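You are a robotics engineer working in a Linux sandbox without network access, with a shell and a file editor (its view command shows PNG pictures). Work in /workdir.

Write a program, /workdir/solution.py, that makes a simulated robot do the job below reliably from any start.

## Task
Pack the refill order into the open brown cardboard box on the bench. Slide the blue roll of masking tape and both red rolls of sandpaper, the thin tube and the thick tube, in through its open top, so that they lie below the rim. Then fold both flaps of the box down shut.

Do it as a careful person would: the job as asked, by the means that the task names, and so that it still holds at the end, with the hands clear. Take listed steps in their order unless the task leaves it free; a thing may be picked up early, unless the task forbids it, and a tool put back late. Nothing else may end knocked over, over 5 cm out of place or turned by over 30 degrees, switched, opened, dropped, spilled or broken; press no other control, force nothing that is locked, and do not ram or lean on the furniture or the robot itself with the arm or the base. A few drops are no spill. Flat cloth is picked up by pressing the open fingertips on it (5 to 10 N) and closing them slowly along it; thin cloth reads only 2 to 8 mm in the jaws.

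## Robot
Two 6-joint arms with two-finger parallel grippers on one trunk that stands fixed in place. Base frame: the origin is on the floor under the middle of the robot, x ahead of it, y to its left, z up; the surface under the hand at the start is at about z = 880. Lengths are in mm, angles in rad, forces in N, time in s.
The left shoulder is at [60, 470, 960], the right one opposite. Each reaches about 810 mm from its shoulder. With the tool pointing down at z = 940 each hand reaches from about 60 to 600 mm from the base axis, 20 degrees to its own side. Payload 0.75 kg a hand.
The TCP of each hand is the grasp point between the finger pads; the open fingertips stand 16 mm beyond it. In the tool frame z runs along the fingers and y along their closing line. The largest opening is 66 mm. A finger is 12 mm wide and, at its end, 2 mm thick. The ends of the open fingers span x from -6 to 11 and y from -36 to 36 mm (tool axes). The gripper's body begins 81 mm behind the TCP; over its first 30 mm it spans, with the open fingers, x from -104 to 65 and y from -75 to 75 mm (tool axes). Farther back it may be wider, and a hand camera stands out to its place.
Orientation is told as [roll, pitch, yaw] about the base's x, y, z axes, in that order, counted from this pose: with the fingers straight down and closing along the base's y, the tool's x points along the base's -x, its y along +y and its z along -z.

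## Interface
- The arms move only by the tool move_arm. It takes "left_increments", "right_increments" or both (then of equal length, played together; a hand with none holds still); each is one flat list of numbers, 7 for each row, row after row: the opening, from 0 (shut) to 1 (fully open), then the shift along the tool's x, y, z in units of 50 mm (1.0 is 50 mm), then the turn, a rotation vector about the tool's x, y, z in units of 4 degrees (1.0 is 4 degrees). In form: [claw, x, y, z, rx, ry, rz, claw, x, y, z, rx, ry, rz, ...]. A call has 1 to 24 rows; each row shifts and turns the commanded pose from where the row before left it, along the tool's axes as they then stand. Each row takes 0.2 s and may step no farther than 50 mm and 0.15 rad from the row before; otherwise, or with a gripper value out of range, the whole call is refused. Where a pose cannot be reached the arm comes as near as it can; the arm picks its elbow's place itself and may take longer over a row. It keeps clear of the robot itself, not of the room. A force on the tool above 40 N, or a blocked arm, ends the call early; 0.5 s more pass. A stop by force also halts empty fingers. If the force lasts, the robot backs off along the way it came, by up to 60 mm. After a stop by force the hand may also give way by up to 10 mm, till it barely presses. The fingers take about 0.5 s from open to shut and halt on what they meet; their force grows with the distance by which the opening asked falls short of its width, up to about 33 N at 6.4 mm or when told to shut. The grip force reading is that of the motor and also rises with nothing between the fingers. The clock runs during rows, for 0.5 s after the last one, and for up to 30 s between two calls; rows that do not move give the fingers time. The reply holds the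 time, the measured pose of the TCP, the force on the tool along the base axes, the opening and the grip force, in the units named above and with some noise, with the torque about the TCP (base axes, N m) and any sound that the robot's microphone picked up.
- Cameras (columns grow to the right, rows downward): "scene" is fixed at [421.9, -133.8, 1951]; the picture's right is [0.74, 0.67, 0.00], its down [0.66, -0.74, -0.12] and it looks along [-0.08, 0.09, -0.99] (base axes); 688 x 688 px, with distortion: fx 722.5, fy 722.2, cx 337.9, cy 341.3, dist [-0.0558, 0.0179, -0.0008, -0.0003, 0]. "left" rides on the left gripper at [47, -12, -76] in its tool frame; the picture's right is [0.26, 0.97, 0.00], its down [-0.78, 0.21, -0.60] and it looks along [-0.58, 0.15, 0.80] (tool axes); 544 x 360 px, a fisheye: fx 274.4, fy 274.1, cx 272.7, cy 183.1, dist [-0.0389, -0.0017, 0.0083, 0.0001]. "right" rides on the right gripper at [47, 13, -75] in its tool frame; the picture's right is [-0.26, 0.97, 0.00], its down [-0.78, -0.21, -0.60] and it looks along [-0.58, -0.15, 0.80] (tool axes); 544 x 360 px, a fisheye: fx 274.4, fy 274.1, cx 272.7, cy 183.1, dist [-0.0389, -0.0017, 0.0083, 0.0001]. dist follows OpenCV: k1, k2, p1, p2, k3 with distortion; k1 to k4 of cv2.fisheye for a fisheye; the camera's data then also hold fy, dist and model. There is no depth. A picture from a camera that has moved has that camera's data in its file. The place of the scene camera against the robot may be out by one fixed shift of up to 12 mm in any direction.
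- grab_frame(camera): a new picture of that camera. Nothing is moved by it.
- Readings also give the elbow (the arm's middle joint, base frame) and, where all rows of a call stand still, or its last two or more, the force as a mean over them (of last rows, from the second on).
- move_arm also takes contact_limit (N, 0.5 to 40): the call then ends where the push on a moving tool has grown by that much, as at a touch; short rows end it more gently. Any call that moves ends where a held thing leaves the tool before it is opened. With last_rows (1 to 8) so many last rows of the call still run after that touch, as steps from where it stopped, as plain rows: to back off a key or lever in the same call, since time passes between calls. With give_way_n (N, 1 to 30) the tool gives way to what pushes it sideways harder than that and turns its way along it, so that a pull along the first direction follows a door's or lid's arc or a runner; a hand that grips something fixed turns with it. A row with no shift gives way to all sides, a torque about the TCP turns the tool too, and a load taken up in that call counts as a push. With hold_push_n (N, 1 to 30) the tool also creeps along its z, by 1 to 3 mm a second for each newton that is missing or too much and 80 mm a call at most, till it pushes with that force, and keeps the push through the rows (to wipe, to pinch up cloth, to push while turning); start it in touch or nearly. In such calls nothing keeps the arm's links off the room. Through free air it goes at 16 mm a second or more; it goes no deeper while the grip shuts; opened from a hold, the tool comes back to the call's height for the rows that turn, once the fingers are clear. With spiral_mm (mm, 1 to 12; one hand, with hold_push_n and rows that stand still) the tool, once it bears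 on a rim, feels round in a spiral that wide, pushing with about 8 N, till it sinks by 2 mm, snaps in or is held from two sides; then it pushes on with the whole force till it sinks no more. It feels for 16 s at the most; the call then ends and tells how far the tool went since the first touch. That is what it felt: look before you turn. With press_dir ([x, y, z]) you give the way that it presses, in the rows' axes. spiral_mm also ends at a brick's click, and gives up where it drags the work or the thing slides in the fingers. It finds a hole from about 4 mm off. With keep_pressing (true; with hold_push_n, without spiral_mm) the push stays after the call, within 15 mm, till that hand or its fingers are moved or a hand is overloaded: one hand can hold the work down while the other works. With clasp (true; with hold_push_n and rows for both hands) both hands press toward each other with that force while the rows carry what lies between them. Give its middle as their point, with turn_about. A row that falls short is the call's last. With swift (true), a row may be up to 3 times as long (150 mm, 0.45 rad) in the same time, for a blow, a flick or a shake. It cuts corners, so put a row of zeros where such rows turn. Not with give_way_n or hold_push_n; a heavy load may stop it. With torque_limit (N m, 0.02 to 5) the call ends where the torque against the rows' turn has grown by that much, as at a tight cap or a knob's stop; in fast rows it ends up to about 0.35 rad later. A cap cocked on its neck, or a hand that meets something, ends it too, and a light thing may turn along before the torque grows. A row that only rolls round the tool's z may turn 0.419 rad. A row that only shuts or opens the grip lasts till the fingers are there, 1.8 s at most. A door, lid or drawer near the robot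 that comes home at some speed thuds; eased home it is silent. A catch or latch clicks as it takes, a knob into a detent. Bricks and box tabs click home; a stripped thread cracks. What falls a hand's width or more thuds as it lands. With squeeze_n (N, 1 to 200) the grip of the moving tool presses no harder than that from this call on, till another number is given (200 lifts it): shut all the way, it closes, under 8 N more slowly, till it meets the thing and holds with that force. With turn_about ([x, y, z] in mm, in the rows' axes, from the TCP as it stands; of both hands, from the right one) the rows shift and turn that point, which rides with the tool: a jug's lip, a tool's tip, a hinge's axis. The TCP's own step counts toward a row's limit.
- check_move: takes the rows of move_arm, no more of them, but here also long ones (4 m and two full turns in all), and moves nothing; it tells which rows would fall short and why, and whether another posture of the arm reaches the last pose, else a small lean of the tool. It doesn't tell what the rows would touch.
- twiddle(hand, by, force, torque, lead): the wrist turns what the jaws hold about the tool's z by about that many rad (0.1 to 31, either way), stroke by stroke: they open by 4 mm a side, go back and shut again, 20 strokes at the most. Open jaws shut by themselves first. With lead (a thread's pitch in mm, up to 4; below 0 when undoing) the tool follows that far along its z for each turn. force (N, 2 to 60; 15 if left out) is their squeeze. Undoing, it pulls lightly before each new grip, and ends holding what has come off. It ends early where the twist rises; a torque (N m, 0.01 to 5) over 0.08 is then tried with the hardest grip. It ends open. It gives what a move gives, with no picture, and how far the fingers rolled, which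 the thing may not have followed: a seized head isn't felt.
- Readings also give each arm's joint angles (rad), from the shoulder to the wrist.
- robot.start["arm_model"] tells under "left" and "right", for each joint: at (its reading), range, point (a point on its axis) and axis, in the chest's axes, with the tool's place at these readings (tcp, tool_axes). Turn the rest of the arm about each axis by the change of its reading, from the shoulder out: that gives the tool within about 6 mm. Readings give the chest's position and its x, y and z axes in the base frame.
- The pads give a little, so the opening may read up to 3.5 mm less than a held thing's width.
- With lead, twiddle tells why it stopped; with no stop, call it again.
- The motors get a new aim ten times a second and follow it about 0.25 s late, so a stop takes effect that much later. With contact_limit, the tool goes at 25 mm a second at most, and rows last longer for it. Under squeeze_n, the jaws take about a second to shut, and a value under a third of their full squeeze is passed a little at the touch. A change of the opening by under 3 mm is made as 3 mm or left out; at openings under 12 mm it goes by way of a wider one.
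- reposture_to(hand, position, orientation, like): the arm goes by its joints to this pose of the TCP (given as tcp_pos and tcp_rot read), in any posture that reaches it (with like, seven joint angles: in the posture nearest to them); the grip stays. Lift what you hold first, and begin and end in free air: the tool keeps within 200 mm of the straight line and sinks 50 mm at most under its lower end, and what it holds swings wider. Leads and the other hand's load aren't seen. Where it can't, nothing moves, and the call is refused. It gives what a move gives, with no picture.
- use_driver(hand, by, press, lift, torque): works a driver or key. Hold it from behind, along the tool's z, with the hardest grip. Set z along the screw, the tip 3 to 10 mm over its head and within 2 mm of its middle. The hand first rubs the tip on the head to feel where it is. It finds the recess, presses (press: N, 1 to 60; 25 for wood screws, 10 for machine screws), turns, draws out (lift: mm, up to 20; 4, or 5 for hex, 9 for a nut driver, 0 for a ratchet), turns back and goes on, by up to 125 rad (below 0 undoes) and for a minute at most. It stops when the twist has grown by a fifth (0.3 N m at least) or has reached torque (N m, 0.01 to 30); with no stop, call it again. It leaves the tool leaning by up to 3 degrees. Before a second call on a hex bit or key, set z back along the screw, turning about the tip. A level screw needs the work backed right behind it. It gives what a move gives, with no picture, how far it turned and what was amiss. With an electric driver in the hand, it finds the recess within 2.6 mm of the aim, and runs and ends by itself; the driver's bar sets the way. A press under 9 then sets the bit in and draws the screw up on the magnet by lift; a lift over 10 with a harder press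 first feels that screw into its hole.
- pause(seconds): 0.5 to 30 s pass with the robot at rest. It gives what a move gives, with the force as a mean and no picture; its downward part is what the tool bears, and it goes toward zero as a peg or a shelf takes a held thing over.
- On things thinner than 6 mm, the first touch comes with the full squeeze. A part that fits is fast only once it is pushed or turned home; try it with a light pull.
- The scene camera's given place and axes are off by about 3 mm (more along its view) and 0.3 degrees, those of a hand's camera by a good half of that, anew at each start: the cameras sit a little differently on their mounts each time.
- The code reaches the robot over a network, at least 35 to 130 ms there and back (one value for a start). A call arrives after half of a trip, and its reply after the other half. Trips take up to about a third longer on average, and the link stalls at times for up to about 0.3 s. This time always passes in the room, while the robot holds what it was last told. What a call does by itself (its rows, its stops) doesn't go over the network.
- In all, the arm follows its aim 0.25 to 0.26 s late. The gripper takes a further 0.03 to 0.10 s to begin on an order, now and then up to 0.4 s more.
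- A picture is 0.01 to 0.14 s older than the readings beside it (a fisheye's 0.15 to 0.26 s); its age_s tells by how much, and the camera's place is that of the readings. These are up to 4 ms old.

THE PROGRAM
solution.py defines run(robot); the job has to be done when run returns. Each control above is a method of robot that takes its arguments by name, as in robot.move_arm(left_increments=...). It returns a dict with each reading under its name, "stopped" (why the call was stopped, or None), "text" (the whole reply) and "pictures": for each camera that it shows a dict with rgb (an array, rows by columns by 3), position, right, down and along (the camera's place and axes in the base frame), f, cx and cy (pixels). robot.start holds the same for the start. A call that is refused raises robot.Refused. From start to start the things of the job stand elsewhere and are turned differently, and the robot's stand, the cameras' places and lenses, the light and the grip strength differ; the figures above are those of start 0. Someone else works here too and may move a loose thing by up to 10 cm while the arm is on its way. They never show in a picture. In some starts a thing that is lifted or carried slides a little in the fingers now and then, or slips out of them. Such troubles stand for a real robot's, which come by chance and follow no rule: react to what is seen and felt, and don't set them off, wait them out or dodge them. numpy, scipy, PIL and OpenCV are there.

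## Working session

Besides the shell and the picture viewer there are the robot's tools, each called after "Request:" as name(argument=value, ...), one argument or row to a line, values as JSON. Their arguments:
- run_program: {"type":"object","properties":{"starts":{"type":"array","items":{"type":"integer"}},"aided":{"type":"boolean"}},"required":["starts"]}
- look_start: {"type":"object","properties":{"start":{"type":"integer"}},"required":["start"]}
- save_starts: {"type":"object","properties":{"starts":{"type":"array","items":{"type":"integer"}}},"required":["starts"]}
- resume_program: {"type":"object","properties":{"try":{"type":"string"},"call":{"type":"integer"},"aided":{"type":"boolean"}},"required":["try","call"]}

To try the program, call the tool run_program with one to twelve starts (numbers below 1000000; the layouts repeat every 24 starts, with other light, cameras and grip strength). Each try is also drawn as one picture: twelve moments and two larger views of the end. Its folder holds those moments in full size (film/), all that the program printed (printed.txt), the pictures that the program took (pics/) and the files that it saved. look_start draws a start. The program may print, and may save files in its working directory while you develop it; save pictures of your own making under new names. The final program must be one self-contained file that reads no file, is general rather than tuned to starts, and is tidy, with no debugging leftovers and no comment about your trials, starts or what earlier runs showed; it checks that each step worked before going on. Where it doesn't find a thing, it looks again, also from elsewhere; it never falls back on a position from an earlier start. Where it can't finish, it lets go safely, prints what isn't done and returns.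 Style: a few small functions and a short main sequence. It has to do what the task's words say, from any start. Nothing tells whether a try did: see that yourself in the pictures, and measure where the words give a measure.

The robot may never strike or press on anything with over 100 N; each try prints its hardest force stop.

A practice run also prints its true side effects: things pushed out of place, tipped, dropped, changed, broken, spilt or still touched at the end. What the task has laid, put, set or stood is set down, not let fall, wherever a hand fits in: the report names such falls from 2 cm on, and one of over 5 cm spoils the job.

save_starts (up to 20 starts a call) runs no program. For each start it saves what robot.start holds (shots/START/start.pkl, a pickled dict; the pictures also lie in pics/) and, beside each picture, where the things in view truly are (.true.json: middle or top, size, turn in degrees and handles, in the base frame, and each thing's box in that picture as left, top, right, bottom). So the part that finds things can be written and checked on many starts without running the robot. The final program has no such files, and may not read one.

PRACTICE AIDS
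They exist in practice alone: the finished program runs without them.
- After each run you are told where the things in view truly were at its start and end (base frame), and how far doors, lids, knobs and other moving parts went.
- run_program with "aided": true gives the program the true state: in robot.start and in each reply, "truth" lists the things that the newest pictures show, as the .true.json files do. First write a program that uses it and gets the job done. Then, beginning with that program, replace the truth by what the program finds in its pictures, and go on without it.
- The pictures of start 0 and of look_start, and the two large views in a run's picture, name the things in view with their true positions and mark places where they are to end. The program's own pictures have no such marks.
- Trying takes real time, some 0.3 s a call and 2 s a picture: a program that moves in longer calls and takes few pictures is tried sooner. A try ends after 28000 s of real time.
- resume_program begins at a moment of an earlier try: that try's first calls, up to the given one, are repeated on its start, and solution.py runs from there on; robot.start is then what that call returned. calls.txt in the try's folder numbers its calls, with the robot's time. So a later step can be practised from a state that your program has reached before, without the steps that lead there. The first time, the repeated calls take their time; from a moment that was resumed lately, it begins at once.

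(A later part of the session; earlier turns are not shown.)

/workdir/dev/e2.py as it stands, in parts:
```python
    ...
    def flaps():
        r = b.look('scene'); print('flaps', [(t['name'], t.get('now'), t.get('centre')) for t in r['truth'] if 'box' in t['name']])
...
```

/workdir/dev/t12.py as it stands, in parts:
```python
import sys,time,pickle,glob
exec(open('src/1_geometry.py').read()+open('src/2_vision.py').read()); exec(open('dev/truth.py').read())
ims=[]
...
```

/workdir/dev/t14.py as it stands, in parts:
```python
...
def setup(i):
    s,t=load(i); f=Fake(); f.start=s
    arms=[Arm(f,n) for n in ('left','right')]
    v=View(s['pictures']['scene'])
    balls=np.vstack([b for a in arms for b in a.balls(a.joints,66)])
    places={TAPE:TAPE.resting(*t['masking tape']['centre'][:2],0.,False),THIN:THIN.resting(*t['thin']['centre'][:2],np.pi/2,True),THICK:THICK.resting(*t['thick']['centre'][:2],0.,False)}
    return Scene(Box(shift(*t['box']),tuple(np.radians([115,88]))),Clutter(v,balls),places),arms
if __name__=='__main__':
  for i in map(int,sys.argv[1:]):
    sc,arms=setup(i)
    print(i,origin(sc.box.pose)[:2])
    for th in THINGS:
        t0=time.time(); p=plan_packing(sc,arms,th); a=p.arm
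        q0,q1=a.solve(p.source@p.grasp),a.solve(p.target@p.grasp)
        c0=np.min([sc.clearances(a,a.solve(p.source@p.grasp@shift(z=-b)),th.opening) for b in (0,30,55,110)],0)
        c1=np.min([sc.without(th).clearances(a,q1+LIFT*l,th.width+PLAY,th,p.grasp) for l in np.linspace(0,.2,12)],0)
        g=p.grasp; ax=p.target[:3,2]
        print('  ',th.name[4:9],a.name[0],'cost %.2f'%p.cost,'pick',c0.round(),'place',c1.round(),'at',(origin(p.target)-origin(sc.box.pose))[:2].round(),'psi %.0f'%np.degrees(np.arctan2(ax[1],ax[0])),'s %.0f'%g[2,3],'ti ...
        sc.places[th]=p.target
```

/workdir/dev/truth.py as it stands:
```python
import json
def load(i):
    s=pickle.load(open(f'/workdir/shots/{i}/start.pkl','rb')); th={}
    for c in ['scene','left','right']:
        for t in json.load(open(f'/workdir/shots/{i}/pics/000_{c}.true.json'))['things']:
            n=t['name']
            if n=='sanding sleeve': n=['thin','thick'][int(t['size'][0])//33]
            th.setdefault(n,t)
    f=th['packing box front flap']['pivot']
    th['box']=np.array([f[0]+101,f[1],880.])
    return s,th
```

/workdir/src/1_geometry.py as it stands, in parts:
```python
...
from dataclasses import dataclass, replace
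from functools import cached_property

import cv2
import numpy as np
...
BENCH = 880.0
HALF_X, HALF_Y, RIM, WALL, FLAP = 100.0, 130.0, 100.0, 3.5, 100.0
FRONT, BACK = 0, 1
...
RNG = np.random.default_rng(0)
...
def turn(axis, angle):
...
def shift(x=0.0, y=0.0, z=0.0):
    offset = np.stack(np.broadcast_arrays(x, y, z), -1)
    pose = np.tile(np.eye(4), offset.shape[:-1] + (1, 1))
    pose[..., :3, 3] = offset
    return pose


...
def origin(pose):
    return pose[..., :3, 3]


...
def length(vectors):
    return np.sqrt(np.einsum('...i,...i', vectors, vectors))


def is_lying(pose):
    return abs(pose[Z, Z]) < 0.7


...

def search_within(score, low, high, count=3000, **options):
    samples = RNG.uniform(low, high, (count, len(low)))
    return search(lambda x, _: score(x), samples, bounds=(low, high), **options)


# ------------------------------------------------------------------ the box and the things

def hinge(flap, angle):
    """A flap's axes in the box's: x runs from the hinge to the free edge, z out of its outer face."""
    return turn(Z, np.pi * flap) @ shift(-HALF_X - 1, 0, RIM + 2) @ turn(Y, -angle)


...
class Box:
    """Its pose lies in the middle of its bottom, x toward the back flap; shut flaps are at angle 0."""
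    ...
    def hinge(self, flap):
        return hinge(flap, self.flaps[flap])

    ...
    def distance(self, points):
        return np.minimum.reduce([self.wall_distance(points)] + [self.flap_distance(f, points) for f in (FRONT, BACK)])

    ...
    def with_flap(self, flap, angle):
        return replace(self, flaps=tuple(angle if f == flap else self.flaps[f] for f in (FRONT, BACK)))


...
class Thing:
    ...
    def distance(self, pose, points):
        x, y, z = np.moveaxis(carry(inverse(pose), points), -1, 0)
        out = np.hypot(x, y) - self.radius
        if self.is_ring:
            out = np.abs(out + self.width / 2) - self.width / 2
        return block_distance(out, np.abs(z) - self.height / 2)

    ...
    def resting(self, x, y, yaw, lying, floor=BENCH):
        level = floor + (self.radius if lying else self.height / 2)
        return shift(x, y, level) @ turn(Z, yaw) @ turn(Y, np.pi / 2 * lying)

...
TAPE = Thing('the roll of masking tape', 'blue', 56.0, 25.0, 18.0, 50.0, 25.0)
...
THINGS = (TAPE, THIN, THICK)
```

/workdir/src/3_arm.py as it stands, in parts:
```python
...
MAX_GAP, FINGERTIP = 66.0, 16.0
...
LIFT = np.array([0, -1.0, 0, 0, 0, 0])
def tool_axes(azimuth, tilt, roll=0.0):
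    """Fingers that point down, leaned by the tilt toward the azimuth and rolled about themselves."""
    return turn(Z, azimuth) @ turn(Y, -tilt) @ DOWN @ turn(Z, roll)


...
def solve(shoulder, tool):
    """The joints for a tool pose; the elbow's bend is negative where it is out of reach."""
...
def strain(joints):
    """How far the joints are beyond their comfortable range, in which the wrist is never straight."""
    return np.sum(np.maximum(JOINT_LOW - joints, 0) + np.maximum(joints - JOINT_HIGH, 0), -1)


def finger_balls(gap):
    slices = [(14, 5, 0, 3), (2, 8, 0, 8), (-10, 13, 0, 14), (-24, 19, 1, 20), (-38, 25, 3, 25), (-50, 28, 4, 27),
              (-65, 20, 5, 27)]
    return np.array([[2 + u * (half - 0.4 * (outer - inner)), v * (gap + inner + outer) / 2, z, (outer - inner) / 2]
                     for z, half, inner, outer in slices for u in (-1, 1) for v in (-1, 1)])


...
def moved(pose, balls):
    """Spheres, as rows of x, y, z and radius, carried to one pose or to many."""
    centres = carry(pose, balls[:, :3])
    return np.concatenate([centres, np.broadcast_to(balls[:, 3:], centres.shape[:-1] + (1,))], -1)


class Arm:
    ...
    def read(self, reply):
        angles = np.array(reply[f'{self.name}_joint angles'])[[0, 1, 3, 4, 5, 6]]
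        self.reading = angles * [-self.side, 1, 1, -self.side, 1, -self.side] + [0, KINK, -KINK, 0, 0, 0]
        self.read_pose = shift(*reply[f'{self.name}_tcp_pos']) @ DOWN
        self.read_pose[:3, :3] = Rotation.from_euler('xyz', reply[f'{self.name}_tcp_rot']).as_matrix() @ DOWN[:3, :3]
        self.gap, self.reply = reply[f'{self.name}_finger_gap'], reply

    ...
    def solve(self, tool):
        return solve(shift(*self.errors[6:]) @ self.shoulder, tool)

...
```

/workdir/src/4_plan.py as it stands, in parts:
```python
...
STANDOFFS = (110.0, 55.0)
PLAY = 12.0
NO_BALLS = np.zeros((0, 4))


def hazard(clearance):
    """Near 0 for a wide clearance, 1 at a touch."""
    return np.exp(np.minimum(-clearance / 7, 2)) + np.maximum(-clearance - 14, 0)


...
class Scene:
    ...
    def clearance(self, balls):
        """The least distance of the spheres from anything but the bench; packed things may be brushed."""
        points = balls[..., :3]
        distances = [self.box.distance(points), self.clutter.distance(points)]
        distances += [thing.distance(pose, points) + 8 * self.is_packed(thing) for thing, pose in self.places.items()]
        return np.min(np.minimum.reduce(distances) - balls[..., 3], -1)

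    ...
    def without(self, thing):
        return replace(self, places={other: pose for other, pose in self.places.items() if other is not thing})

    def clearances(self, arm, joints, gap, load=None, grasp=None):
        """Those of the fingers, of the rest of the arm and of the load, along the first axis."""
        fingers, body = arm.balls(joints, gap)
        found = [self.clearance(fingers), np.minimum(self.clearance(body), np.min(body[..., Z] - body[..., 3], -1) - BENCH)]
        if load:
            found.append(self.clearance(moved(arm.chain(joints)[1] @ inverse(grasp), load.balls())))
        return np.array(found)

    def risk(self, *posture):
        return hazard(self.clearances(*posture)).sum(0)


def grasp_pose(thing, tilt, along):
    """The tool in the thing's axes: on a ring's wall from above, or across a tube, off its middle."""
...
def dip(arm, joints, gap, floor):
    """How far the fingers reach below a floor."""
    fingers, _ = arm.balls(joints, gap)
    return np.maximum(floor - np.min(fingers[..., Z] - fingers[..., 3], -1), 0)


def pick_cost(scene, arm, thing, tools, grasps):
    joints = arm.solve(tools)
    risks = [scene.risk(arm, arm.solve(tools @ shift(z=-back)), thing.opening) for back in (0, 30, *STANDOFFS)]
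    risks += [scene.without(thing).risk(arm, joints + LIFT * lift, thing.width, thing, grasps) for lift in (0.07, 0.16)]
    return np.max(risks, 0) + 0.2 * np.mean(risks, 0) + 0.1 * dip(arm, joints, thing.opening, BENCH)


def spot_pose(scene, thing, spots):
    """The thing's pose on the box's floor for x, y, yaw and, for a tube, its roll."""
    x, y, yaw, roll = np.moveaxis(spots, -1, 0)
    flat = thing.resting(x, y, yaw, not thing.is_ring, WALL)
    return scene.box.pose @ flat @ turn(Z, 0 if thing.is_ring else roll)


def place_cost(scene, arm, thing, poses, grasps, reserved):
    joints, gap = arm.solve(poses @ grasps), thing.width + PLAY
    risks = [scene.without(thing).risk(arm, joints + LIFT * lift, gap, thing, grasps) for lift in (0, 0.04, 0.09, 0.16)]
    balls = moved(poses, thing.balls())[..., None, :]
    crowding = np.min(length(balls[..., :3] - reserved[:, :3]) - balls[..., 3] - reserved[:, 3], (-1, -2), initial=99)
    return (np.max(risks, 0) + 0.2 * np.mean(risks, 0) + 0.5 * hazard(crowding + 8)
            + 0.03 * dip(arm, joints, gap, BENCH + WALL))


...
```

```bash
cd /workdir; python3 - <<'EOF'
s=open('src/4_plan.py').read()
a=s.index('def place_cost')
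s=s[:a]+'''def place_cost(scene, arm, thing, poses, grasps):
    joints, gap = arm.solve(poses @ grasps), thing.width + PLAY
    risks = [scene.without(thing).risk(arm, joints + LIFT * lift, gap, thing, grasps) for lift in (0, 0.05, 0.13)]
    return np.max(risks, 0) + 0.2 * np.mean(risks, 0) + 0.03 * dip(arm, joints, gap, BENCH + WALL)


def explore(cost, strains, bounds, niches=lambda parameters: parameters[:, :1] * 4, count=20, rounds=20):
    """Cheap parameters without strain, no two of one niche, and their costs; the cheapest come first."""
    low, high = np.asarray(bounds, float)
    samples = RNG.uniform(low, high, (40000, len(low)))
    samples = samples[np.argsort(np.maximum(strains(samples), 0.05), kind='stable')[:1500]]
    best, costs = samples[:0], np.zeros(0)
    for _ in range(rounds):
        best, costs = np.vstack([best, samples]), np.concatenate([costs, cost(samples) + 30 * strains(samples)])
        order = np.argsort(costs)
        order = order[np.sort(np.unique(np.floor(niches(best[order])), axis=0, return_index=True)[1])[:count]]
        best, costs = best[order], costs[order]
        parents, others = best[RNG.integers(len(best), size=(2, 1200))]
        noise = RNG.normal(size=parents.shape) * (high - low) * (RNG.random(parents.shape) < 0.5)
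        samples = np.where(RNG.random(parents.shape) < 0.15, others, parents) + noise * 0.12 ** RNG.uniform(1, 2.5, (1200, 1))
        samples = np.clip(samples, low, high)
        samples = samples[np.argsort(np.maximum(strains(samples), 0.003), kind='stable')[:5 * count + 100]]
    return best, costs


SPOT_BOUNDS = [[-80, -110, -np.pi, -0.6], [80, 110, np.pi, 0.6]]


@dataclass
class Transfer:
    """An arm's grasp on a thing with the thing's pose before and after, or many such, and the cost."""
    thing: Thing
    arm: Arm
    grasp: np.ndarray
    source: np.ndarray
    target: np.ndarray
    cost: np.ndarray

    def __getitem__(self, index):
        return Transfer(self.thing, self.arm, self.grasp[index], self.source[index], self.target[index], self.cost[index])

    def crowding(self, thing, poses):
        """The risk that the thing at each of the poses is in the way of these transfers."""
        balls = np.concatenate([moved(self.target, self.thing.balls()),
                                moved(self.target @ self.grasp, finger_balls(self.thing.width + PLAY))], -2)
        poses = poses.reshape((-1,) + (1,) * np.ndim(self.cost) + (4, 4))
        return hazard(np.min(thing.distance(poses, balls[..., :3]) - balls[..., 3], -1) + BRUSH)


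def transfers(scene, arm, thing):
    """Good ways to bring the thing into the box, each to another part of its floor."""
    place = scene.places[thing]
    sweep = 0.6 if is_lying(place) and not thing.is_ring else np.pi

    def poses(parameters):
        tilt, along, spin, end = parameters[:, 4:].T
        source = place @ turn(Z, spin) @ turn(X, np.pi * (end > 0))
        return grasp_pose(thing, tilt, along), source, spot_pose(scene, thing, parameters[:, :4])

    def strains(parameters):
        grasps, sources, targets = poses(parameters)
        tools = [sources @ grasps, sources @ grasps @ shift(z=-STANDOFFS[0]), targets @ grasps]
        return sum(strain(arm.solve(tool)) for tool in tools) + np.maximum(tools[0][:, Z, Z], 0)

    def cost(parameters):
        grasps, sources, targets = poses(parameters)
        awkward = 0.08 * parameters[:, 4] ** 2 + 0.04 * (parameters[:, 5] / 40) ** 2 * (not thing.is_ring)
        return pick_cost(scene, arm, thing, sources @ grasps, grasps) + place_cost(scene, arm, thing, targets, grasps) + awkward

    def niches(parameters):
        return parameters[:, :3] / [14, 20, 0.4] * [1, 1, not thing.is_ring]

    best, costs = explore(cost, strains, np.hstack([SPOT_BOUNDS, [[-0.9, -42, -sweep, -1], [0.9, 42, sweep, 1]]]), niches, 100)
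    return Transfer(thing, arm, *poses(best), costs)


def plan_packing(scene, arms, things):
    """For each of the things in turn a transfer, chosen so that they leave room for each other."""
    options = []
    for thing in things:
        arm = min(arms, key=lambda arm: length(origin(arm.shoulder) - origin(scene.places[thing])))
        options.append(transfers(scene, arm, thing))
    choices = np.ix_(*[range(len(option.cost)) for option in options])
    total = sum(option.cost[choice] for option, choice in zip(options, choices))
    for i, j in combinations(range(len(options)), 2):
        total = total + options[j].crowding(things[i], options[i].target)[choices[i], choices[j]]
    return [option[index] for option, index in zip(options, np.unravel_index(np.argmin(total), total.shape))]


'''
s=s.replace("NO_BALLS = np.zeros((0, 4))\n","BRUSH = 8.0\n").replace("+ 8 * self.is_packed","+ BRUSH * self.is_packed")
open('src/4_plan.py','w').write(s)
s=open('src/1_geometry.py').read()
s=s.replace("from functools import cached_property\n","from functools import cached_property\nfrom itertools import combinations\n")
open('src/1_geometry.py','w').write(s)
s=open('dev/t14.py').read()
s=s.replace("    for th in THINGS:\n        t0=time.time(); p=plan_packing(sc,arms,th); a=p.arm\n","    t0=time.time()\n    for p in plan_packing(sc,arms,THINGS):\n        a=p.arm; th=p.thing\n")
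open('dev/t14.py','w').write(s)
EOF
export OMP_NUM_THREADS=1; python3 dev/t14.py 1 1 2 5 > /tmp/a.txt & python3 dev/t14.py 0 4 9 9 > /tmp/b.txt; wait; cat /tmp/a.txt /tmp/b.txt
```

```text
1 [470. 120.]
   roll  l cost 0.56 pick [12. 34.] place [47. 23. 11.] at [-30.  60.] psi 0 s 7 tilt 11 q0 [-0.4  0.4  1.6  0.1  1.2 -2.6] q1 [-0.6  0.9  0.8 -0.2  1.5  2. ] 6.4s
   thin  r cost 0.95 pick [15. 19.] place [2. 9. 0.] at [-29. -14.] psi 36 s 29 tilt 42 q0 [ 0.6  0.7  1.4  0.6  0.9 -1.4] q1 [0.9 1.3 0.3 0.3 0.9 0.3] 6.4s
   thick r cost 0.87 pick [13. 19.] place [10. 10. 13.] at [ 45. -20.] psi 68 s -5 tilt 43 q0 [0.5 0.9 0.9 0.9 0.8 1.9] q1 [ 0.9  1.3  0.3 -0.2  0.8 -0.3] 6.5s
1 [470. 120.]
   roll  l cost 0.57 pick [13. 22.] place [44. 23. 10.] at [-28.  60.] psi 0 s 6 tilt 1 q0 [-0.3  0.4  1.7  0.   1.1 -2.9] q1 [-0.7  0.9  0.9 -0.   1.4  1.7] 7.4s
   thin  r cost 0.75 pick [15. 13.] place [ 2. 11.  0.] at [2. 4.] psi 44 s 11 tilt 45 q0 [ 0.5  0.6  1.6  0.9  0.8 -1.7] q1 [0.9 1.3 0.3 0.2 0.8 0.2] 7.4s
   thick r cost 1.22 pick [13. 14.] place [10.  5. 16.] at [ 38. -46.] psi 64 s 12 tilt 43 q0 [0.5 1.  0.9 0.9 0.8 1.8] q1 [ 0.9  1.2  0.4 -0.3  0.8 -0.2] 7.4s
2 [470.  70.]
   roll  l cost 0.60 pick [13. 30.] place [40. 15.  7.] at [31. 61.] psi 0 s 6 tilt 1 q0 [-0.4  0.4  1.7 -0.   1.1  2. ] q1 [-0.7  0.9  0.8 -0.   1.4  0.2] 6.4s
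   thin  r cost 0.72 pick [15. 33.] place [10. 16.  4.] at [ 43. -46.] psi 121 s 38 tilt 29 q0 [ 0.6  0.6  1.3  0.2  1.  -1. ] q1 [ 0.9  1.2  0.4  0.1  1.1 -1.3] 6.4s
   thick r cost 0.52 pick [13. 35.] place [ 4. 11. 10.] at [-28.   8.] psi 117 s -17 tilt 37 q0 [ 0.8  0.5  1.6 -1.1  1.1 -1.2] q1 [ 0.8  1.2  0.3  0.6  1.2 -1.4] 6.4s
5 [520.  20.]
   roll  l cost 1.65 pick [12. 16.] place [22.  3.  4.] at [-37.  62.] psi 0 s 7 tilt 22 q0 [-0.7  0.4  1.7  0.5  0.9  1.7] q1 [-0.6  1.1  0.4 -0.4  1.4 -2. ] 6.6s
   thin  r cost 0.37 pick [15. 23.] place [13. 16. 13.] at [ -2. -41.] psi 72 s 33 tilt 30 q0 [ 0.4  0.6  1.4  0.6  1.  -1.5] q1 [ 0.7  1.2  0.3  0.3  1.2 -0.6] 6.6s
   thick r cost 0.39 pick [13. 23.] place [-4. 16. -3.] at [ 28. -21.] psi 69 s 4 tilt 35 q0 [ 0.5  1.   0.8 -0.8  0.6 -2.1] q1 [ 0.7  1.1  0.6  0.2  0.9 -0.6] 6.6s
0 [470.  20.]
   roll  l cost 0.68 pick [13. 41.] place [40. 12.  9.] at [29. 61.] psi 0 s 6 tilt 9 q0 [-0.4  0.4  1.6 -0.2  1.2  2.1] q1 [-0.8  1.   0.7  0.   1.3 -0. ] 6.3s
   thin  r cost 0.41 pick [15. 20.] place [26. 18. -2.] at [ 18. -44.] psi 64 s 16 tilt 26 q0 [ 0.4  0.5  1.6  0.5  0.9 -1.5] q1 [ 0.8  1.   0.8 -0.   0.9 -0.3] 6.3s
   thick r cost 0.38 pick [13. 16.] place [ 8. 16.  7.] at [-32.  14.] psi 114 s -25 tilt 32 q0 [0.3 0.5 1.6 1.3 0.6 1.4] q1 [ 0.7  1.1  0.5  0.5  1.3 -1.4] 6.4s
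4 [470.  70.]
   roll  l cost 0.63 pick [12. 18.] place [43. 19.  9.] at [29. 61.] psi 0 s 7 tilt 12 q0 [-0.3  0.6  1.3 -0.2  1.1  1.1] q1 [-0.7  0.8  1.   0.   1.1 -0.1] 7.1s
   thin  r cost 0.39 pick [15. 26.] place [15. 17.  2.] at [ 28. -41.] psi 58 s 21 tilt 30 q0 [ 0.5  0.6  1.5  0.6  0.9 -1.4] q1 [ 0.9  1.2  0.3 -0.1  1.1 -0.2] 7.1s
   thick r cost 0.57 pick [13. 25.] place [7. 9. 4.] at [-29.  -2.] psi 104 s -7 tilt 40 q0 [ 0.7  0.9  0.9 -0.9  1.3 -1.5] q1 [ 0.8  1.2  0.3  0.6  1.3 -1.1] 7.1s
9 [520.  20.]
   roll  l cost 1.24 pick [14. 22.] place [25.  7.  4.] at [-36.  61.] psi 0 s 7 tilt 15 q0 [-0.5  0.4  1.7  0.3  1.1  1.2] q1 [-0.6  1.2  0.3 -0.2  1.5 -2.1] 6.1s
   thin  r cost 1.02 pick [12. 10.] place [18. 10. 11.] at [57.  5.] psi 75 s -19 tilt 37 q0 [ 0.2  0.6  1.4  0.6  1.  -1.7] q1 [ 0.7  1.1  0.5  0.   0.8 -0.7] 6.1s
   thick r cost 0.61 pick [13. 33.] place [ 7. 10.  7.] at [ 11. -40.] psi -96 s 17 tilt 20 q0 [ 0.6  0.5  1.8 -2.2  0.7  2.5] q1 [0.7 1.1 0.5 0.1 1.2 2.4] 6.2s
9 [520.  20.]
   roll  l cost 0.87 pick [14. 35.] place [27.  7. 10.] at [-32.  46.] psi 0 s 7 tilt 15 q0 [-0.2  0.4  1.7 -0.1  0.8 -2.7] q1 [-0.6  1.2  0.4 -0.2  1.4 -2.4] 6.2s
   thin  r cost 0.32 pick [15. 16.] place [ 6. 17. 11.] at [30.  7.] psi 70 s -27 tilt 29 q0 [ 0.2  0.6  1.4  0.6  1.  -1.6] q1 [ 0.7  1.2  0.4  0.2  1.1 -0.6] 6.3s
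   thick r cost 0.70 pick [13. 24.] place [-5. 13. -2.] at [ 43. -23.] psi 70 s 1 tilt 36 q0 [ 0.6  0.5  1.7 -1.6  0.4 -1.3] q1 [ 0.7  1.1  0.6  0.1  0.9 -0.6] 6.3s
```

```bash
cd /workdir; cat > dev/t15.py <<'EOF'
exec(open('dev/t14.py').read().split("if __name__")[0])
def cma(f,m,sd,it=70,n=120):
    C=np.diag(sd**2.); best=(1e9,m)
    for k in range(it):
        X=RNG.multivariate_normal(m,C,n); c=f(X); o=np.argsort(c)[:n//4]
        if c[o[0]]<best[0]: best=(c[o[0]],X[o[0]])
        w=np.log(len(o)+.5)-np.log(np.arange(1,len(o)+1)); w/=w.sum()
        D=X[o]-m; step=w@D
        C=0.75*C+0.25*((D.T*w)@D)+0.1*np.outer(step,step); m=m+step
    return best
for i in map(int,sys.argv[2:]):
    sc,arms=setup(i); sc.places={}
    H=float(sys.argv[1])
    A=[arms[0],arms[1],arms[1]]
    def parts(X,verbose=False):
        T=[];cost=0
        for k,th in enumerate(THINGS):
            p=X[:,6*k:6*k+6]
            g=grasp_pose(th,p[:,4],np.clip(p[:,5],-42,42)); t=shift(z=H)@spot_pose(sc,th,p[:,:4])
            c=place_cost(sc,A[k],th,t,g)+30*strain(A[k].solve(t@g))+0.05*np.maximum(np.abs(p[:,5])-42,0)+np.maximum(np.abs(p[:,4])-.85,0)*5+np.maximum(np.abs(p[:,:2])-[60,80],0).sum(1)*.2
            cost=cost+c; T.append((th,t,g))
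            if verbose:
                q=A[k].solve(t@g)[0]
                print('   ',p[0,:2].round(),np.degrees(p[0,2:5]).round(),p[0,5].round(),np.min([sc.clearances(A[k],q+LIFT*l,th.width+PLAY,th,g[0]) for l in np.linspace(0,.2,12)],0).round(),'dip %.0f'%dip(A[k],q,th.width+PLAY,883.5))
        for a,b in combinations(range(3),2):
            th,t,g=T[b]
            balls=np.concatenate([moved(t,th.balls()),moved(t@g,finger_balls(th.width+PLAY))],-2)
            d=np.min(T[a][0].distance(T[a][1],balls[...,:3])-balls[...,3],-1)
            cost=cost+hazard(d+BRUSH)
            if verbose: print('    pair',a,b,d.round(),end='')
        return cost
    res=[]
    for tx in (-30,30):
      for psi in (0.9,1.6):
       for o in (-1,1):
        for yaw in ((0.8,40),(2.3,-40)):
         if psi==1.6 and yaw[1]<0: continue
         m=np.array([tx,55,-1.57-tx/60,0,.1,yaw[1], 10+o*28,-25,psi,0,.6,0, 10-o*28,-25,psi,0,.6,0.])
         res.append(cma(parts,m,np.array([5,5,.4,.1,.2,5]+[12,12,.2,.2,.1,15]*2),it=45,n=80))
    res.sort(key=lambda r:r[0])
    print(i,origin(sc.box.pose)[:2],[round(r[0],2) for r in res])
    for r in res[:2]: parts(r[1][None],True); print()
EOF
export OMP_NUM_THREADS=1; time (python3 dev/t15.py 4 1 2 > /tmp/a.txt & python3 dev/t15.py 4 0 9 > /tmp/b.txt; wait); cat /tmp/a.txt /tmp/b.txt
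```

```text
1 [470. 120.] [np.float64(1.95), np.float64(2.11), np.float64(2.17), np.float64(2.26), np.float64(2.27), np.float64(2.29), np.float64(2.37), np.float64(2.43), np.float64(2.47), np.float64(2.48), np.float64(2.54), np.float64(4.16)]
    [-31.  61.] [-63.   1.  10.] -34.0 [54. 23. 10.] dip 0
    [ 57. -22.] [ 90. -40.  32.] 13.0 [14.  8. 24.] dip 6
    [  3. -37.] [65. -1. 40.] 23.0 [34.  9. 26.] dip 0
    pair 0 1 [19.]    pair 0 2 [2.]    pair 1 2 [0.]
    [-33.  62.] [-36.  18.   8.] 39.0 [49. 22.  8.] dip 0
    [ 44. -46.] [ 64. -22.  39.] 18.0 [19.  8. 17.] dip 2
    [-11. -15.] [44. 18. 42.] 29.0 [37. 13. 31.] dip 0
    pair 0 1 [27.]    pair 0 2 [-6.]    pair 1 2 [2.]
2 [470.  70.] [np.float64(1.31), np.float64(1.33), np.float64(1.35), np.float64(1.39), np.float64(1.4), np.float64(1.42), np.float64(1.42), np.float64(1.43), np.float64(1.54), np.float64(1.57), np.float64(1.59), np.float64(1.64)]
    [-31.  62.] [-48. -16.  10.] -39.0 [42. 20.  9.] dip 0
    [ 51. -24.] [ 90. -29.  29.] 15.0 [20. 16. 31.] dip 4
    [-18. -48.] [55.  5. 23.] 30.0 [31. 11. 19.] dip 0
    pair 0 1 [18.]    pair 0 2 [6.]    pair 1 2 [7.]
    [29. 61.] [-126.   -4.   13.] 24.0 [43. 18. 10.] dip 0
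    [ 37. -52.] [ 57. -14.  29.] 26.0 [19. 14. 17.] dip 0
    [-32.   6.] [118.  -9.  34.] -22.0 [26. 10. 22.] dip 0
    pair 0 1 [10.]    pair 0 2 [4.]    pair 1 2 [15.]
0 [470.  20.] [np.float64(1.14), np.float64(1.15), np.float64(1.25), np.float64(1.28), np.float64(1.33), np.float64(1.34), np.float64(1.36), np.float64(1.37), np.float64(1.45), np.float64(1.88), np.float64(2.11), np.float64(2.67)]
    [29. 59.] [-138.  -14.    9.] 27.0 [38. 15.  9.] dip 0
    [-44.  20.] [100.  17.  32.] -31.0 [30. 15. 30.] dip 1
    [ 14. -55.] [45. -5. 18.] 26.0 [26. 12. 18.] dip 0
    pair 0 1 [11.]    pair 0 2 [6.]    pair 1 2 [12.]
    [27. 59.] [-136.   -5.   10.] 33.0 [36. 13. 11.] dip 0
    [-47. -42.] [77. 29. 23.] 39.0 [27. 24. 22.] dip 4
    [ 25. -54.] [48. -8. 16.] 15.0 [23. 13. 17.] dip 0
    pair 0 1 [12.]    pair 0 2 [7.]    pair 1 2 [18.]
9 [520.  20.] [np.float64(1.75), np.float64(1.83), np.float64(1.92), np.float64(2.02), np.float64(2.24), np.float64(2.37), np.float64(5.71), np.float64(5.81), np.float64(5.82), np.float64(5.85), np.float64(5.87), np.float64(5.92)]
    [33. 62.] [-190.  -10.   -8.] -21.0 [17. 11.  6.] dip 0
    [ 41. -52.] [ 63. -15.  31.] 24.0 [18. 13. 16.] dip 0
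    [-36. -47.] [61. 18. 26.] 41.0 [24. 15. 17.] dip 1
    pair 0 1 [7.]    pair 0 2 [5.]    pair 1 2 [7.]
    [32. 62.] [-187.   -5.   -6.] -36.0 [20. 10.  7.] dip 0
    [-41. -44.] [67. 23. 29.] 38.0 [26. 12. 22.] dip 2
    [ 21. -52.] [51. -4. 31.] 37.0 [17. 10. 18.] dip 0
    pair 0 1 [11.]    pair 0 2 [3.]    pair 1 2 [11.]
real	0m31.148s
user	0m59.903s
sys	0m0.294s
```

```bash
cd /workdir; python3 - <<'EOF'
s=open('src/1_geometry.py').read()
a=s.index('def search_within'); b=s.index('# ------------------------------------------------------------------ the box and the things')
s=s[:a]+'''def minimise(cost, mean, spread, rounds=45, count=80):
    """The least cost near the mean and its parameters, by drawing from an adapting normal distribution."""
    covariance, least, best = np.diag(np.square(spread)), np.inf, mean
    weights = np.log((count // 4 + 0.5) / np.arange(1, count // 4 + 1))
    weights /= weights.sum()
    for _ in range(rounds):
        samples = np.vstack([best, RNG.multivariate_normal(mean, covariance, count)])
        costs = cost(samples)
        order = np.argsort(costs)[:len(weights)]
        least, best, steps = costs[order[0]], samples[order[0]], samples[order] - mean
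        mean = mean + weights @ steps
        covariance = 0.75 * covariance + 0.25 * steps.T * weights @ steps + 0.1 * np.outer(*[weights @ steps] * 2)
    return least, best


'''+s[b:]
open('src/1_geometry.py','w').write(s)

s=open('src/4_plan.py').read()
a=s.index('def pick_cost')
s=s[:a]+'''def pick_options(scene, arm, thing, grasps, spins=24):
    """The poses that look like the thing's own, and what each of the grasps costs with each of them."""
    place = scene.places[thing]
    sweep = 0.5 if is_lying(place) and not thing.is_ring else np.pi
    sources = place @ turn(Z, np.linspace(-sweep, sweep, spins, endpoint=False))[:, None] @ turn(X, [0, np.pi])
    sources = sources.reshape(-1, 4, 4)
    tools = sources @ grasps[..., None, :, :]
    approach = np.array([arm.solve(tools @ shift(z=-back)) for back in (0, 25, *STANDOFFS)])
    costs = 5 + 30 * (strain(approach).max(0) + np.maximum(tools[..., Z, Z], 0))
    able = costs < 8
    approach, grasps = approach[:, able], np.broadcast_to(grasps[..., None, :, :], tools.shape)[able]
    lifted = approach[0] + LIFT * np.array([0.07, 0.16, 0.25])[:, None, None]
    risks = np.vstack([scene.risk(arm, approach, thing.opening),
                       scene.without(thing).risk(arm, lifted, thing.width, thing, grasps)])
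    costs[able] += risks.max(0) + 0.2 * risks.mean(0) + 0.1 * dip(arm, approach[0], thing.opening, BENCH) - 5
    return sources, costs


class Transfer:
    """An arm's ways to bring a thing into the box.

    A way has six numbers: x, y, yaw and roll of the thing on the box's floor, and the grasp's tilt and place.
    """
    LIMITS = np.array([65, 90, np.pi, 0.6, 0.9, 42])
    SPREAD = np.array([8, 8, 0.25, 0.15, 0.12, 12])

    def __init__(self, scene, arm, thing):
        self.scene, self.arm, self.thing = scene.without(thing), arm, thing
        self.pick_costs = np.zeros((11, 4))
        if arm.load is not thing:
            tilt, along = np.mgrid[-1:1:11j, -1:1:4j] * self.LIMITS[4:, None, None]
            self.pick_costs = np.minimum(pick_options(scene, arm, thing, grasp_pose(thing, tilt, along))[1].min(-1), 5)
            self.pick_costs += 0.08 * tilt ** 2 + 0.05 * (along / 42) ** 2

    def poses(self, ways):
        """The thing's pose just above the floor, and the grasp."""
        x, y, yaw, roll, tilt, along = np.moveaxis(ways, -1, 0)
        flat = self.thing.resting(x, y, yaw, not self.thing.is_ring, WALL + RELEASE_HEIGHT)
        grasp = self.arm.grasp if self.arm.load is self.thing else grasp_pose(self.thing, tilt, along)
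        return self.scene.box.pose @ flat @ turn(Z, roll * (not self.thing.is_ring)), grasp

    def rough_cost(self, ways):
        target, grasp = self.poses(ways)
        cells = (ways[:, 4:] / self.LIMITS[4:] + 1) / 2 * (np.array(self.pick_costs.shape) - 1)
        beyond = np.maximum(np.abs(ways) / self.LIMITS - 1, 0) @ [5, 5, 0, 5, 5, 5]
        return (30 * strain(self.arm.solve(target @ grasp)) + beyond
                + ndimage.map_coordinates(self.pick_costs, cells.T, order=1, mode='nearest'))

    def cost(self, ways):
        target, grasp = self.poses(ways)
        joints, gap = self.arm.solve(target @ grasp), self.thing.width + PLAY
        risks = self.scene.risk(self.arm, joints + LIFT * np.array([0, 0.05, 0.13])[:, None, None], gap, self.thing, grasp)
        return self.rough_cost(ways) + risks.max(0) + 0.2 * risks.mean(0) + 0.03 * dip(self.arm, joints, gap, BENCH + WALL)

    def crowding(self, ways, earlier, earlier_ways):
        """The risk that the thing or the fingers meet the thing of an earlier transfer."""
        target, grasp = self.poses(ways)
        balls = np.concatenate([moved(target, self.thing.balls()),
                                moved(target @ grasp, finger_balls(self.thing.width + PLAY))], -2)
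        gaps = earlier.thing.distance(earlier.poses(earlier_ways)[0], balls[..., :3]) - balls[..., 3]
        return hazard(gaps.min(-1) + BRUSH)

    def fair_ways(self, count):
        ways = RNG.uniform(-self.LIMITS, self.LIMITS, (40000, 6))
        ways = ways[np.argsort(np.maximum(self.rough_cost(ways), 1), kind='stable')[:3000]]
        return ways[np.argsort(self.cost(ways))[:count]]


def layout_cost(transfers, ways):
    """The cost of doing the transfers in turn, given an array of ways for each."""
    alone = sum(transfer.cost(way.reshape(-1, 6)).reshape(way.shape[:-1]) for transfer, way in zip(transfers, ways))
    return alone + sum(transfers[j].crowding(ways[j], transfers[i], ways[i]) for i, j in combinations(range(len(ways)), 2))


def plan_layout(transfers, known, fresh):
    """A way for each transfer, such that all leave room for each other; tried from the known and from fresh ways."""
    starts = [[known[t.thing] for t in transfers]] if all(t.thing in known for t in transfers) else []
    if fresh:
        fair = [transfer.fair_ways(60) for transfer in transfers]
        costs = layout_cost(transfers, [ways[index] for ways, index in zip(fair, np.ix_(*[range(60)] * len(fair)))])
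        for _ in range(fresh):
            choice = np.unravel_index(np.argmin(costs), costs.shape)
            starts.append([ways[index] for ways, index in zip(fair, choice)])
            costs = costs + sum(np.ix_(*[0.5 * (length(ways[:, :2] - way[:2]) < 25) for ways, way in zip(fair, starts[-1])]))

    def cost(parameters):
        return layout_cost(transfers, np.split(parameters, len(transfers), 1))

    spread = np.tile(Transfer.SPREAD, len(transfers))
    tries = [minimise(cost, np.concatenate(start), spread, 25) for start in starts]
    _, best = minimise(cost, min(tries, key=lambda result: result[0])[1], spread / 3)
    return {transfer.thing: way for transfer, way in zip(transfers, np.split(best, len(transfers)))}


def fold_pose(box, flap, ways, angle, offset):
    """The tool with its tips this far off the flap's outer face, with the flap at the angle.

    A way has five numbers: the place along the hinge, and the tool's azimuth, roll and first and last tilt.
    """
    along, azimuth, roll, first, last = np.moveaxis(ways, -1, 0)
    tip = origin(box.pose @ hinge(flap, angle) @ shift(FOLD_RADIUS, along, offset))
    tilt = last + (first - last) * angle / max(box.flaps[flap], np.pi / 2)
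    return shift(*np.moveaxis(tip, -1, 0)) @ tool_axes(azimuth, tilt, roll) @ shift(z=-FINGERTIP)


def plan_fold(scene, arm, flap):
    """The cost of the best way for the arm to fold the flap shut, and that way."""
    box = scene.box

    def cost(ways):
        entry = arm.solve(fold_pose(box, flap, ways, box.flaps[flap], FOLD_ENTRY))
        risks = list(scene.risk(arm, entry + LIFT * np.array([0, 0.06, 0.12])[:, None, None], 0))
        strains = [strain(entry)]
        for angle in np.linspace(box.flaps[flap], 0, 6):
            joints = arm.solve(fold_pose(box, flap, ways, angle, FOLD_OFFSET))
            fingers, body = replace(scene, box=box.with_flap(flap, angle)).clearances(arm, joints, 0)
            risks.append(0.5 * hazard(fingers) + hazard(body - 15))
            strains.append(strain(joints))
        awkward = hazard(HALF_Y - 25 - np.abs(ways[:, 0])) + 0.03 * np.sum(ways[:, 2:] ** 2, 1)
        return np.max(risks, 0) + 0.5 * np.mean(risks, 0) + 30 * np.max(strains, 0) + awkward

    ways = RNG.uniform([-100, -np.pi, -1.6, 0, 0], [100, np.pi, 1.6, 1.3, 1.3], (2000, 5))
    tries = [minimise(cost, way, [15, 0.2, 0.3, 0.15, 0.15], 20, 40) for way in ways[np.argsort(cost(ways))[:2]]]
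    return min(tries, key=lambda result: result[0])


def plan_path(scene, arm, goal):
    """Joints to go through: up by the shoulder as far as it takes, across, and down to the goal."""
    lifts = np.array(np.meshgrid(*[[0, 0.08, 0.16, 0.26, 0.4, 0.55]] * 2)).reshape(2, -1, 1)
    up, over = arm.joints + LIFT * lifts[0], goal + LIFT * lifts[1]
    crossing = up + (over - up) * np.linspace(0, 1, 25)[:, None, None]
    clearance = scene.clearances(arm, crossing, arm.gap, arm.load, arm.grasp).min((0, 1))
    best = np.argmin(np.exp(-clearance / 12) + 0.25 * lifts.sum((0, 2)) + strain(up) + strain(over))
    return np.array([up[best], over[best], goal])


def viewpoint(scene, arm, target, swing, roll):
    """Joints from which the hand's camera looks at the target as steeply as it can, from above the flaps."""
    x, y, _ = target - origin(arm.shoulder)
    tilt, back = np.mgrid[0.35:1.0:14j, 240:340:6j].reshape(2, -1)
    tools = shift(*target) @ tool_axes(np.arctan2(y, x) - swing * arm.side, tilt, -roll * arm.side) @ shift(50, 0, -back)
    joints = arm.solve(tools)
    clearance = np.minimum(scene.clearances(arm, joints, arm.gap, arm.load, arm.grasp).min(0),
                           tools[:, Z, 3] - FINGERTIP - BENCH - RIM - FLAP)
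    return joints[np.argmin(30 * strain(joints - [0, 0, 0.1, 0, 0, 0]) + hazard(clearance - 25) + tilt + back / 400)]


'''
s=s.replace("BRUSH = 8.0\n","BRUSH = 8.0\nRELEASE_HEIGHT = 4.0\nFOLD_RADIUS, FOLD_OFFSET, FOLD_ENTRY = 68.0, 12.0, 40.0\n")
open('src/4_plan.py','w').write(s)
s=open('dev/t14.py').read()
s=s[:s.index("if __name__")]+'''if __name__=='__main__':
  for i in map(int,sys.argv[1:]):
    sc,arms=setup(i); known={}
    print(i,origin(sc.box.pose)[:2])
    for k,th in enumerate(THINGS):
        t0=time.time()
        tr=[Transfer(sc,arms[int(t is not TAPE)],t) for t in THINGS[k:]]
        known=plan_layout(tr,known,5); a=tr[0].arm
        target,g=tr[0].poses(known[th])
        S,C=pick_options(sc,a,th,g,72); src=S[np.argmin(C)]
        q0,q1=a.solve(src@g),a.solve(target@g)
        c0=np.min([sc.clearances(a,a.solve(src@g@shift(z=-b)),th.opening) for b in (0,30,55,110)],0)
        c1=np.min([replace(sc,places={}).clearances(a,q1+LIFT*l,th.width+PLAY,th,g) for l in np.linspace(0,.2,12)],0)
        c2=replace(sc,box=Box(shift(z=-500),(0.,0.))).without(th).clearances(a,q1,th.width+PLAY,th,g).min()
        w=known[th]
        print('  ',th.name[4:9],'%.2f'%layout_cost(tr,[known[t.thing][None] for t in tr])[0],'pick',c0.round(),'place',c1.round(),'%.0f'%c2,'at',w[:2].round(),np.degrees(w[2:5]).round(),w[5].round(),'q0',q0.round(1),'%.1fs'%(time.time()-t0),flush=True)
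        sc.places[th]=shift(z=-4)@target
    for f in (FRONT,BACK):
        for a in arms:
            t0=time.time(); c,w=plan_fold(sc,a,f); print('   fold',f,a.name[0],'%.2f'%c,w[0].round(),np.degrees(w[1:]).round(),'%.1fs'%(time.time()-t0))
        sc.box=sc.box.with_flap(f,0.)
'''
open('dev/t14.py','w').write(s)
EOF
export OMP_NUM_THREADS=1; python3 dev/t14.py 1 2 5 > /tmp/a.txt & python3 dev/t14.py 0 9 4 > /tmp/b.txt; wait; cat /tmp/a.txt /tmp/b.txt
```

```text
1 [470. 120.]
   roll  3.12 pick [14. 45.] place [43. 22.  7.] 98 at [31. 63.] [-148.    3.   -6.] 11.0 q0 [-0.2  0.3  1.8  0.1  1.   1.9] 5.4s
   thin  2.16 pick [15. 16.] place [20.  8. 17.] 7 at [ 41. -51.] [ 63. -22.  38.] 20.0 q0 [ 0.5  0.6  1.5  0.8  0.8 -1.5] 4.1s
   thick 1.22 pick [13. 35.] place [21.  5. 19.] 3 at [-30.   2.] [126. -28.  32.] -15.0 q0 [0.6 0.8 1.1 1.1 0.5 1.8] 2.0s
   fold 0 l 0.22 23.0 [ 0. -0. 62.  7.] 1.1s
   fold 0 r 0.26 -67.0 [23. 11. 54. 30.] 1.1s
   fold 1 l 1.03 -97.0 [-98.  73.  76.  10.] 1.1s
   fold 1 r 1.92 96.0 [79. 20. 92. 38.] 1.1s
2 [470.  70.]
   roll  1.93 pick [13. 28.] place [41. 15. 10.] 94 at [-31.  61.] [-31. -14.   1.] 13.0 q0 [-0.4  0.4  1.7 -0.   1.1  2. ] 5.9s
   thin  1.29 pick [15. 18.] place [27. 10. 15.] 8 at [-38. -55.] [57. 12. 21.] 39.0 q0 [ 0.6  0.6  1.4  0.4  0.9 -1.2] 4.2s
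   thick 0.52 pick [13. 34.] place [22. 12. 22.] 14 at [ 41. -37.] [-94.  20. -11.] 29.0 q0 [ 0.8  0.5  1.8 -1.7  1.2  2.4] 2.0s
   fold 0 l 0.22 6.0 [-0. -1. 60.  6.] 1.1s
   fold 0 r 0.23 -63.0 [ 8.  9. 57. 23.] 1.1s
   fold 1 l 1.64 -85.0 [-83.  28.  51.   7.] 1.1s
   fold 1 r 1.56 95.0 [89. -9. 93. 56.] 1.1s
5 [520.  20.]
   roll  2.17 pick [14. 52.] place [18.  9.  7.] 87 at [-33.  61.] [  6.   3. -12.] 12.0 q0 [-0.5  0.4  1.6  0.2  0.9  2.4] 5.6s
   thin  1.23 pick [15. 36.] place [33. 11. 20.] 8 at [-29. -52.] [53.  8. 21.] 38.0 q0 [ 0.4  0.7  1.3  0.4  1.1 -1.3] 4.0s
   thick 0.56 pick [13. 48.] place [19. 12. 24.] 11 at [ 46. -26.] [-97.  20. -11.] 42.0 q0 [ 0.4  0.9  1.2 -2.8  0.3  2.8] 1.9s
   fold 0 l 0.22 53.0 [-3. -3. 61. 13.] 1.0s
   fold 0 r 0.23 -57.0 [ 3.  3. 56. 23.] 1.1s
   fold 1 l 1.90 -91.0 [-77.  44.  76.  38.] 1.1s
   fold 1 r 2.15 95.0 [62. -1. 60. 52.] 1.1s
0 [470.  20.]
   roll  2.00 pick [13. 46.] place [39.  9.  7.] 93 at [33. 63.] [191.  25.   2.] -14.0 q0 [-0.6  0.4  1.7  0.   1.1 -1.8] 5.5s
   thin  1.07 pick [15. 21.] place [24. 14. 17.] 10 at [ 38. -52.] [ 58. -13.  20.] 9.0 q0 [ 0.4  0.5  1.6  0.4  0.9 -1.4] 3.9s
   thick 0.44 pick [13. 35.] place [20. 16. 21.] 12 at [-44.   4.] [104.  16.  32.] -14.0 q0 [ 0.6  0.5  1.7 -1.6  0.4 -1.3] 1.9s
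   fold 0 l 0.22 38.0 [ 0.  0. 60.  7.] 1.1s
   fold 0 r 0.23 -54.0 [ 1.  1. 58. 13.] 1.1s
   fold 1 l 1.32 -98.0 [-92.  73.  72.  14.] 1.1s
   fold 1 r 1.23 96.0 [93. -8. 92. 22.] 1.1s
9 [520.  20.]
   roll  3.11 pick [11. 58.] place [30.  9.  3.] 78 at [36. 66.] [-146.  -25.   15.] 7.0 q0 [-0.5  0.3  1.8 -0.1  0.8  0.4] 5.8s
   thin  1.66 pick [15. 26.] place [37. 12. 22.] 13 at [-32.  19.] [125. -18.  21.] -42.0 q0 [ 0.3  0.6  1.4  0.4  1.  -1.5] 4.4s
   thick 1.03 pick [13. 24.] place [16. 11.  7.] -1 at [ 47. -53.] [-100.   20.  -12.] 15.0 q0 [ 0.6  0.5  1.9 -2.7  0.7  2.8] 2.1s
   fold 0 l 0.22 52.0 [ 0.  0. 63. 14.] 1.2s
   fold 0 r 0.23 -58.0 [ 4.  3. 59. 22.] 1.1s
   fold 1 l 1.91 -86.0 [-68.  18.  61.  28.] 1.2s
   fold 1 r 1.93 92.0 [ 78. -33.  83.  42.] 1.1s
4 [470.  70.]
   roll  2.04 pick [14. 20.] place [42. 16.  8.] 95 at [31. 61.] [-147.  -12.   -0.] -14.0 q0 [-0.4  0.7  1.1 -0.   1.3 -2.5] 5.5s
   thin  1.21 pick [15. 31.] place [23. 14. 17.] 9 at [ 39. -53.] [ 59. -15.  26.] 17.0 q0 [ 0.5  0.6  1.5  0.5  0.9 -1.4] 4.1s
   thick 0.66 pick [13. 32.] place [23. 11. 19.] 7 at [-36.   1.] [117.  -6.  39.] -14.0 q0 [ 0.6  0.7  1.2 -1.   0.9 -1.6] 2.0s
   fold 0 l 0.22 -3.0 [ 1.  1. 59.  6.] 1.1s
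   fold 0 r 0.23 -65.0 [ 8.  8. 55. 22.] 1.1s
   fold 1 l 1.56 -98.0 [-96. -89.  76.  22.] 1.1s
   fold 1 r 1.86 87.0 [ 66. -21.  57.  27.] 1.1s
```

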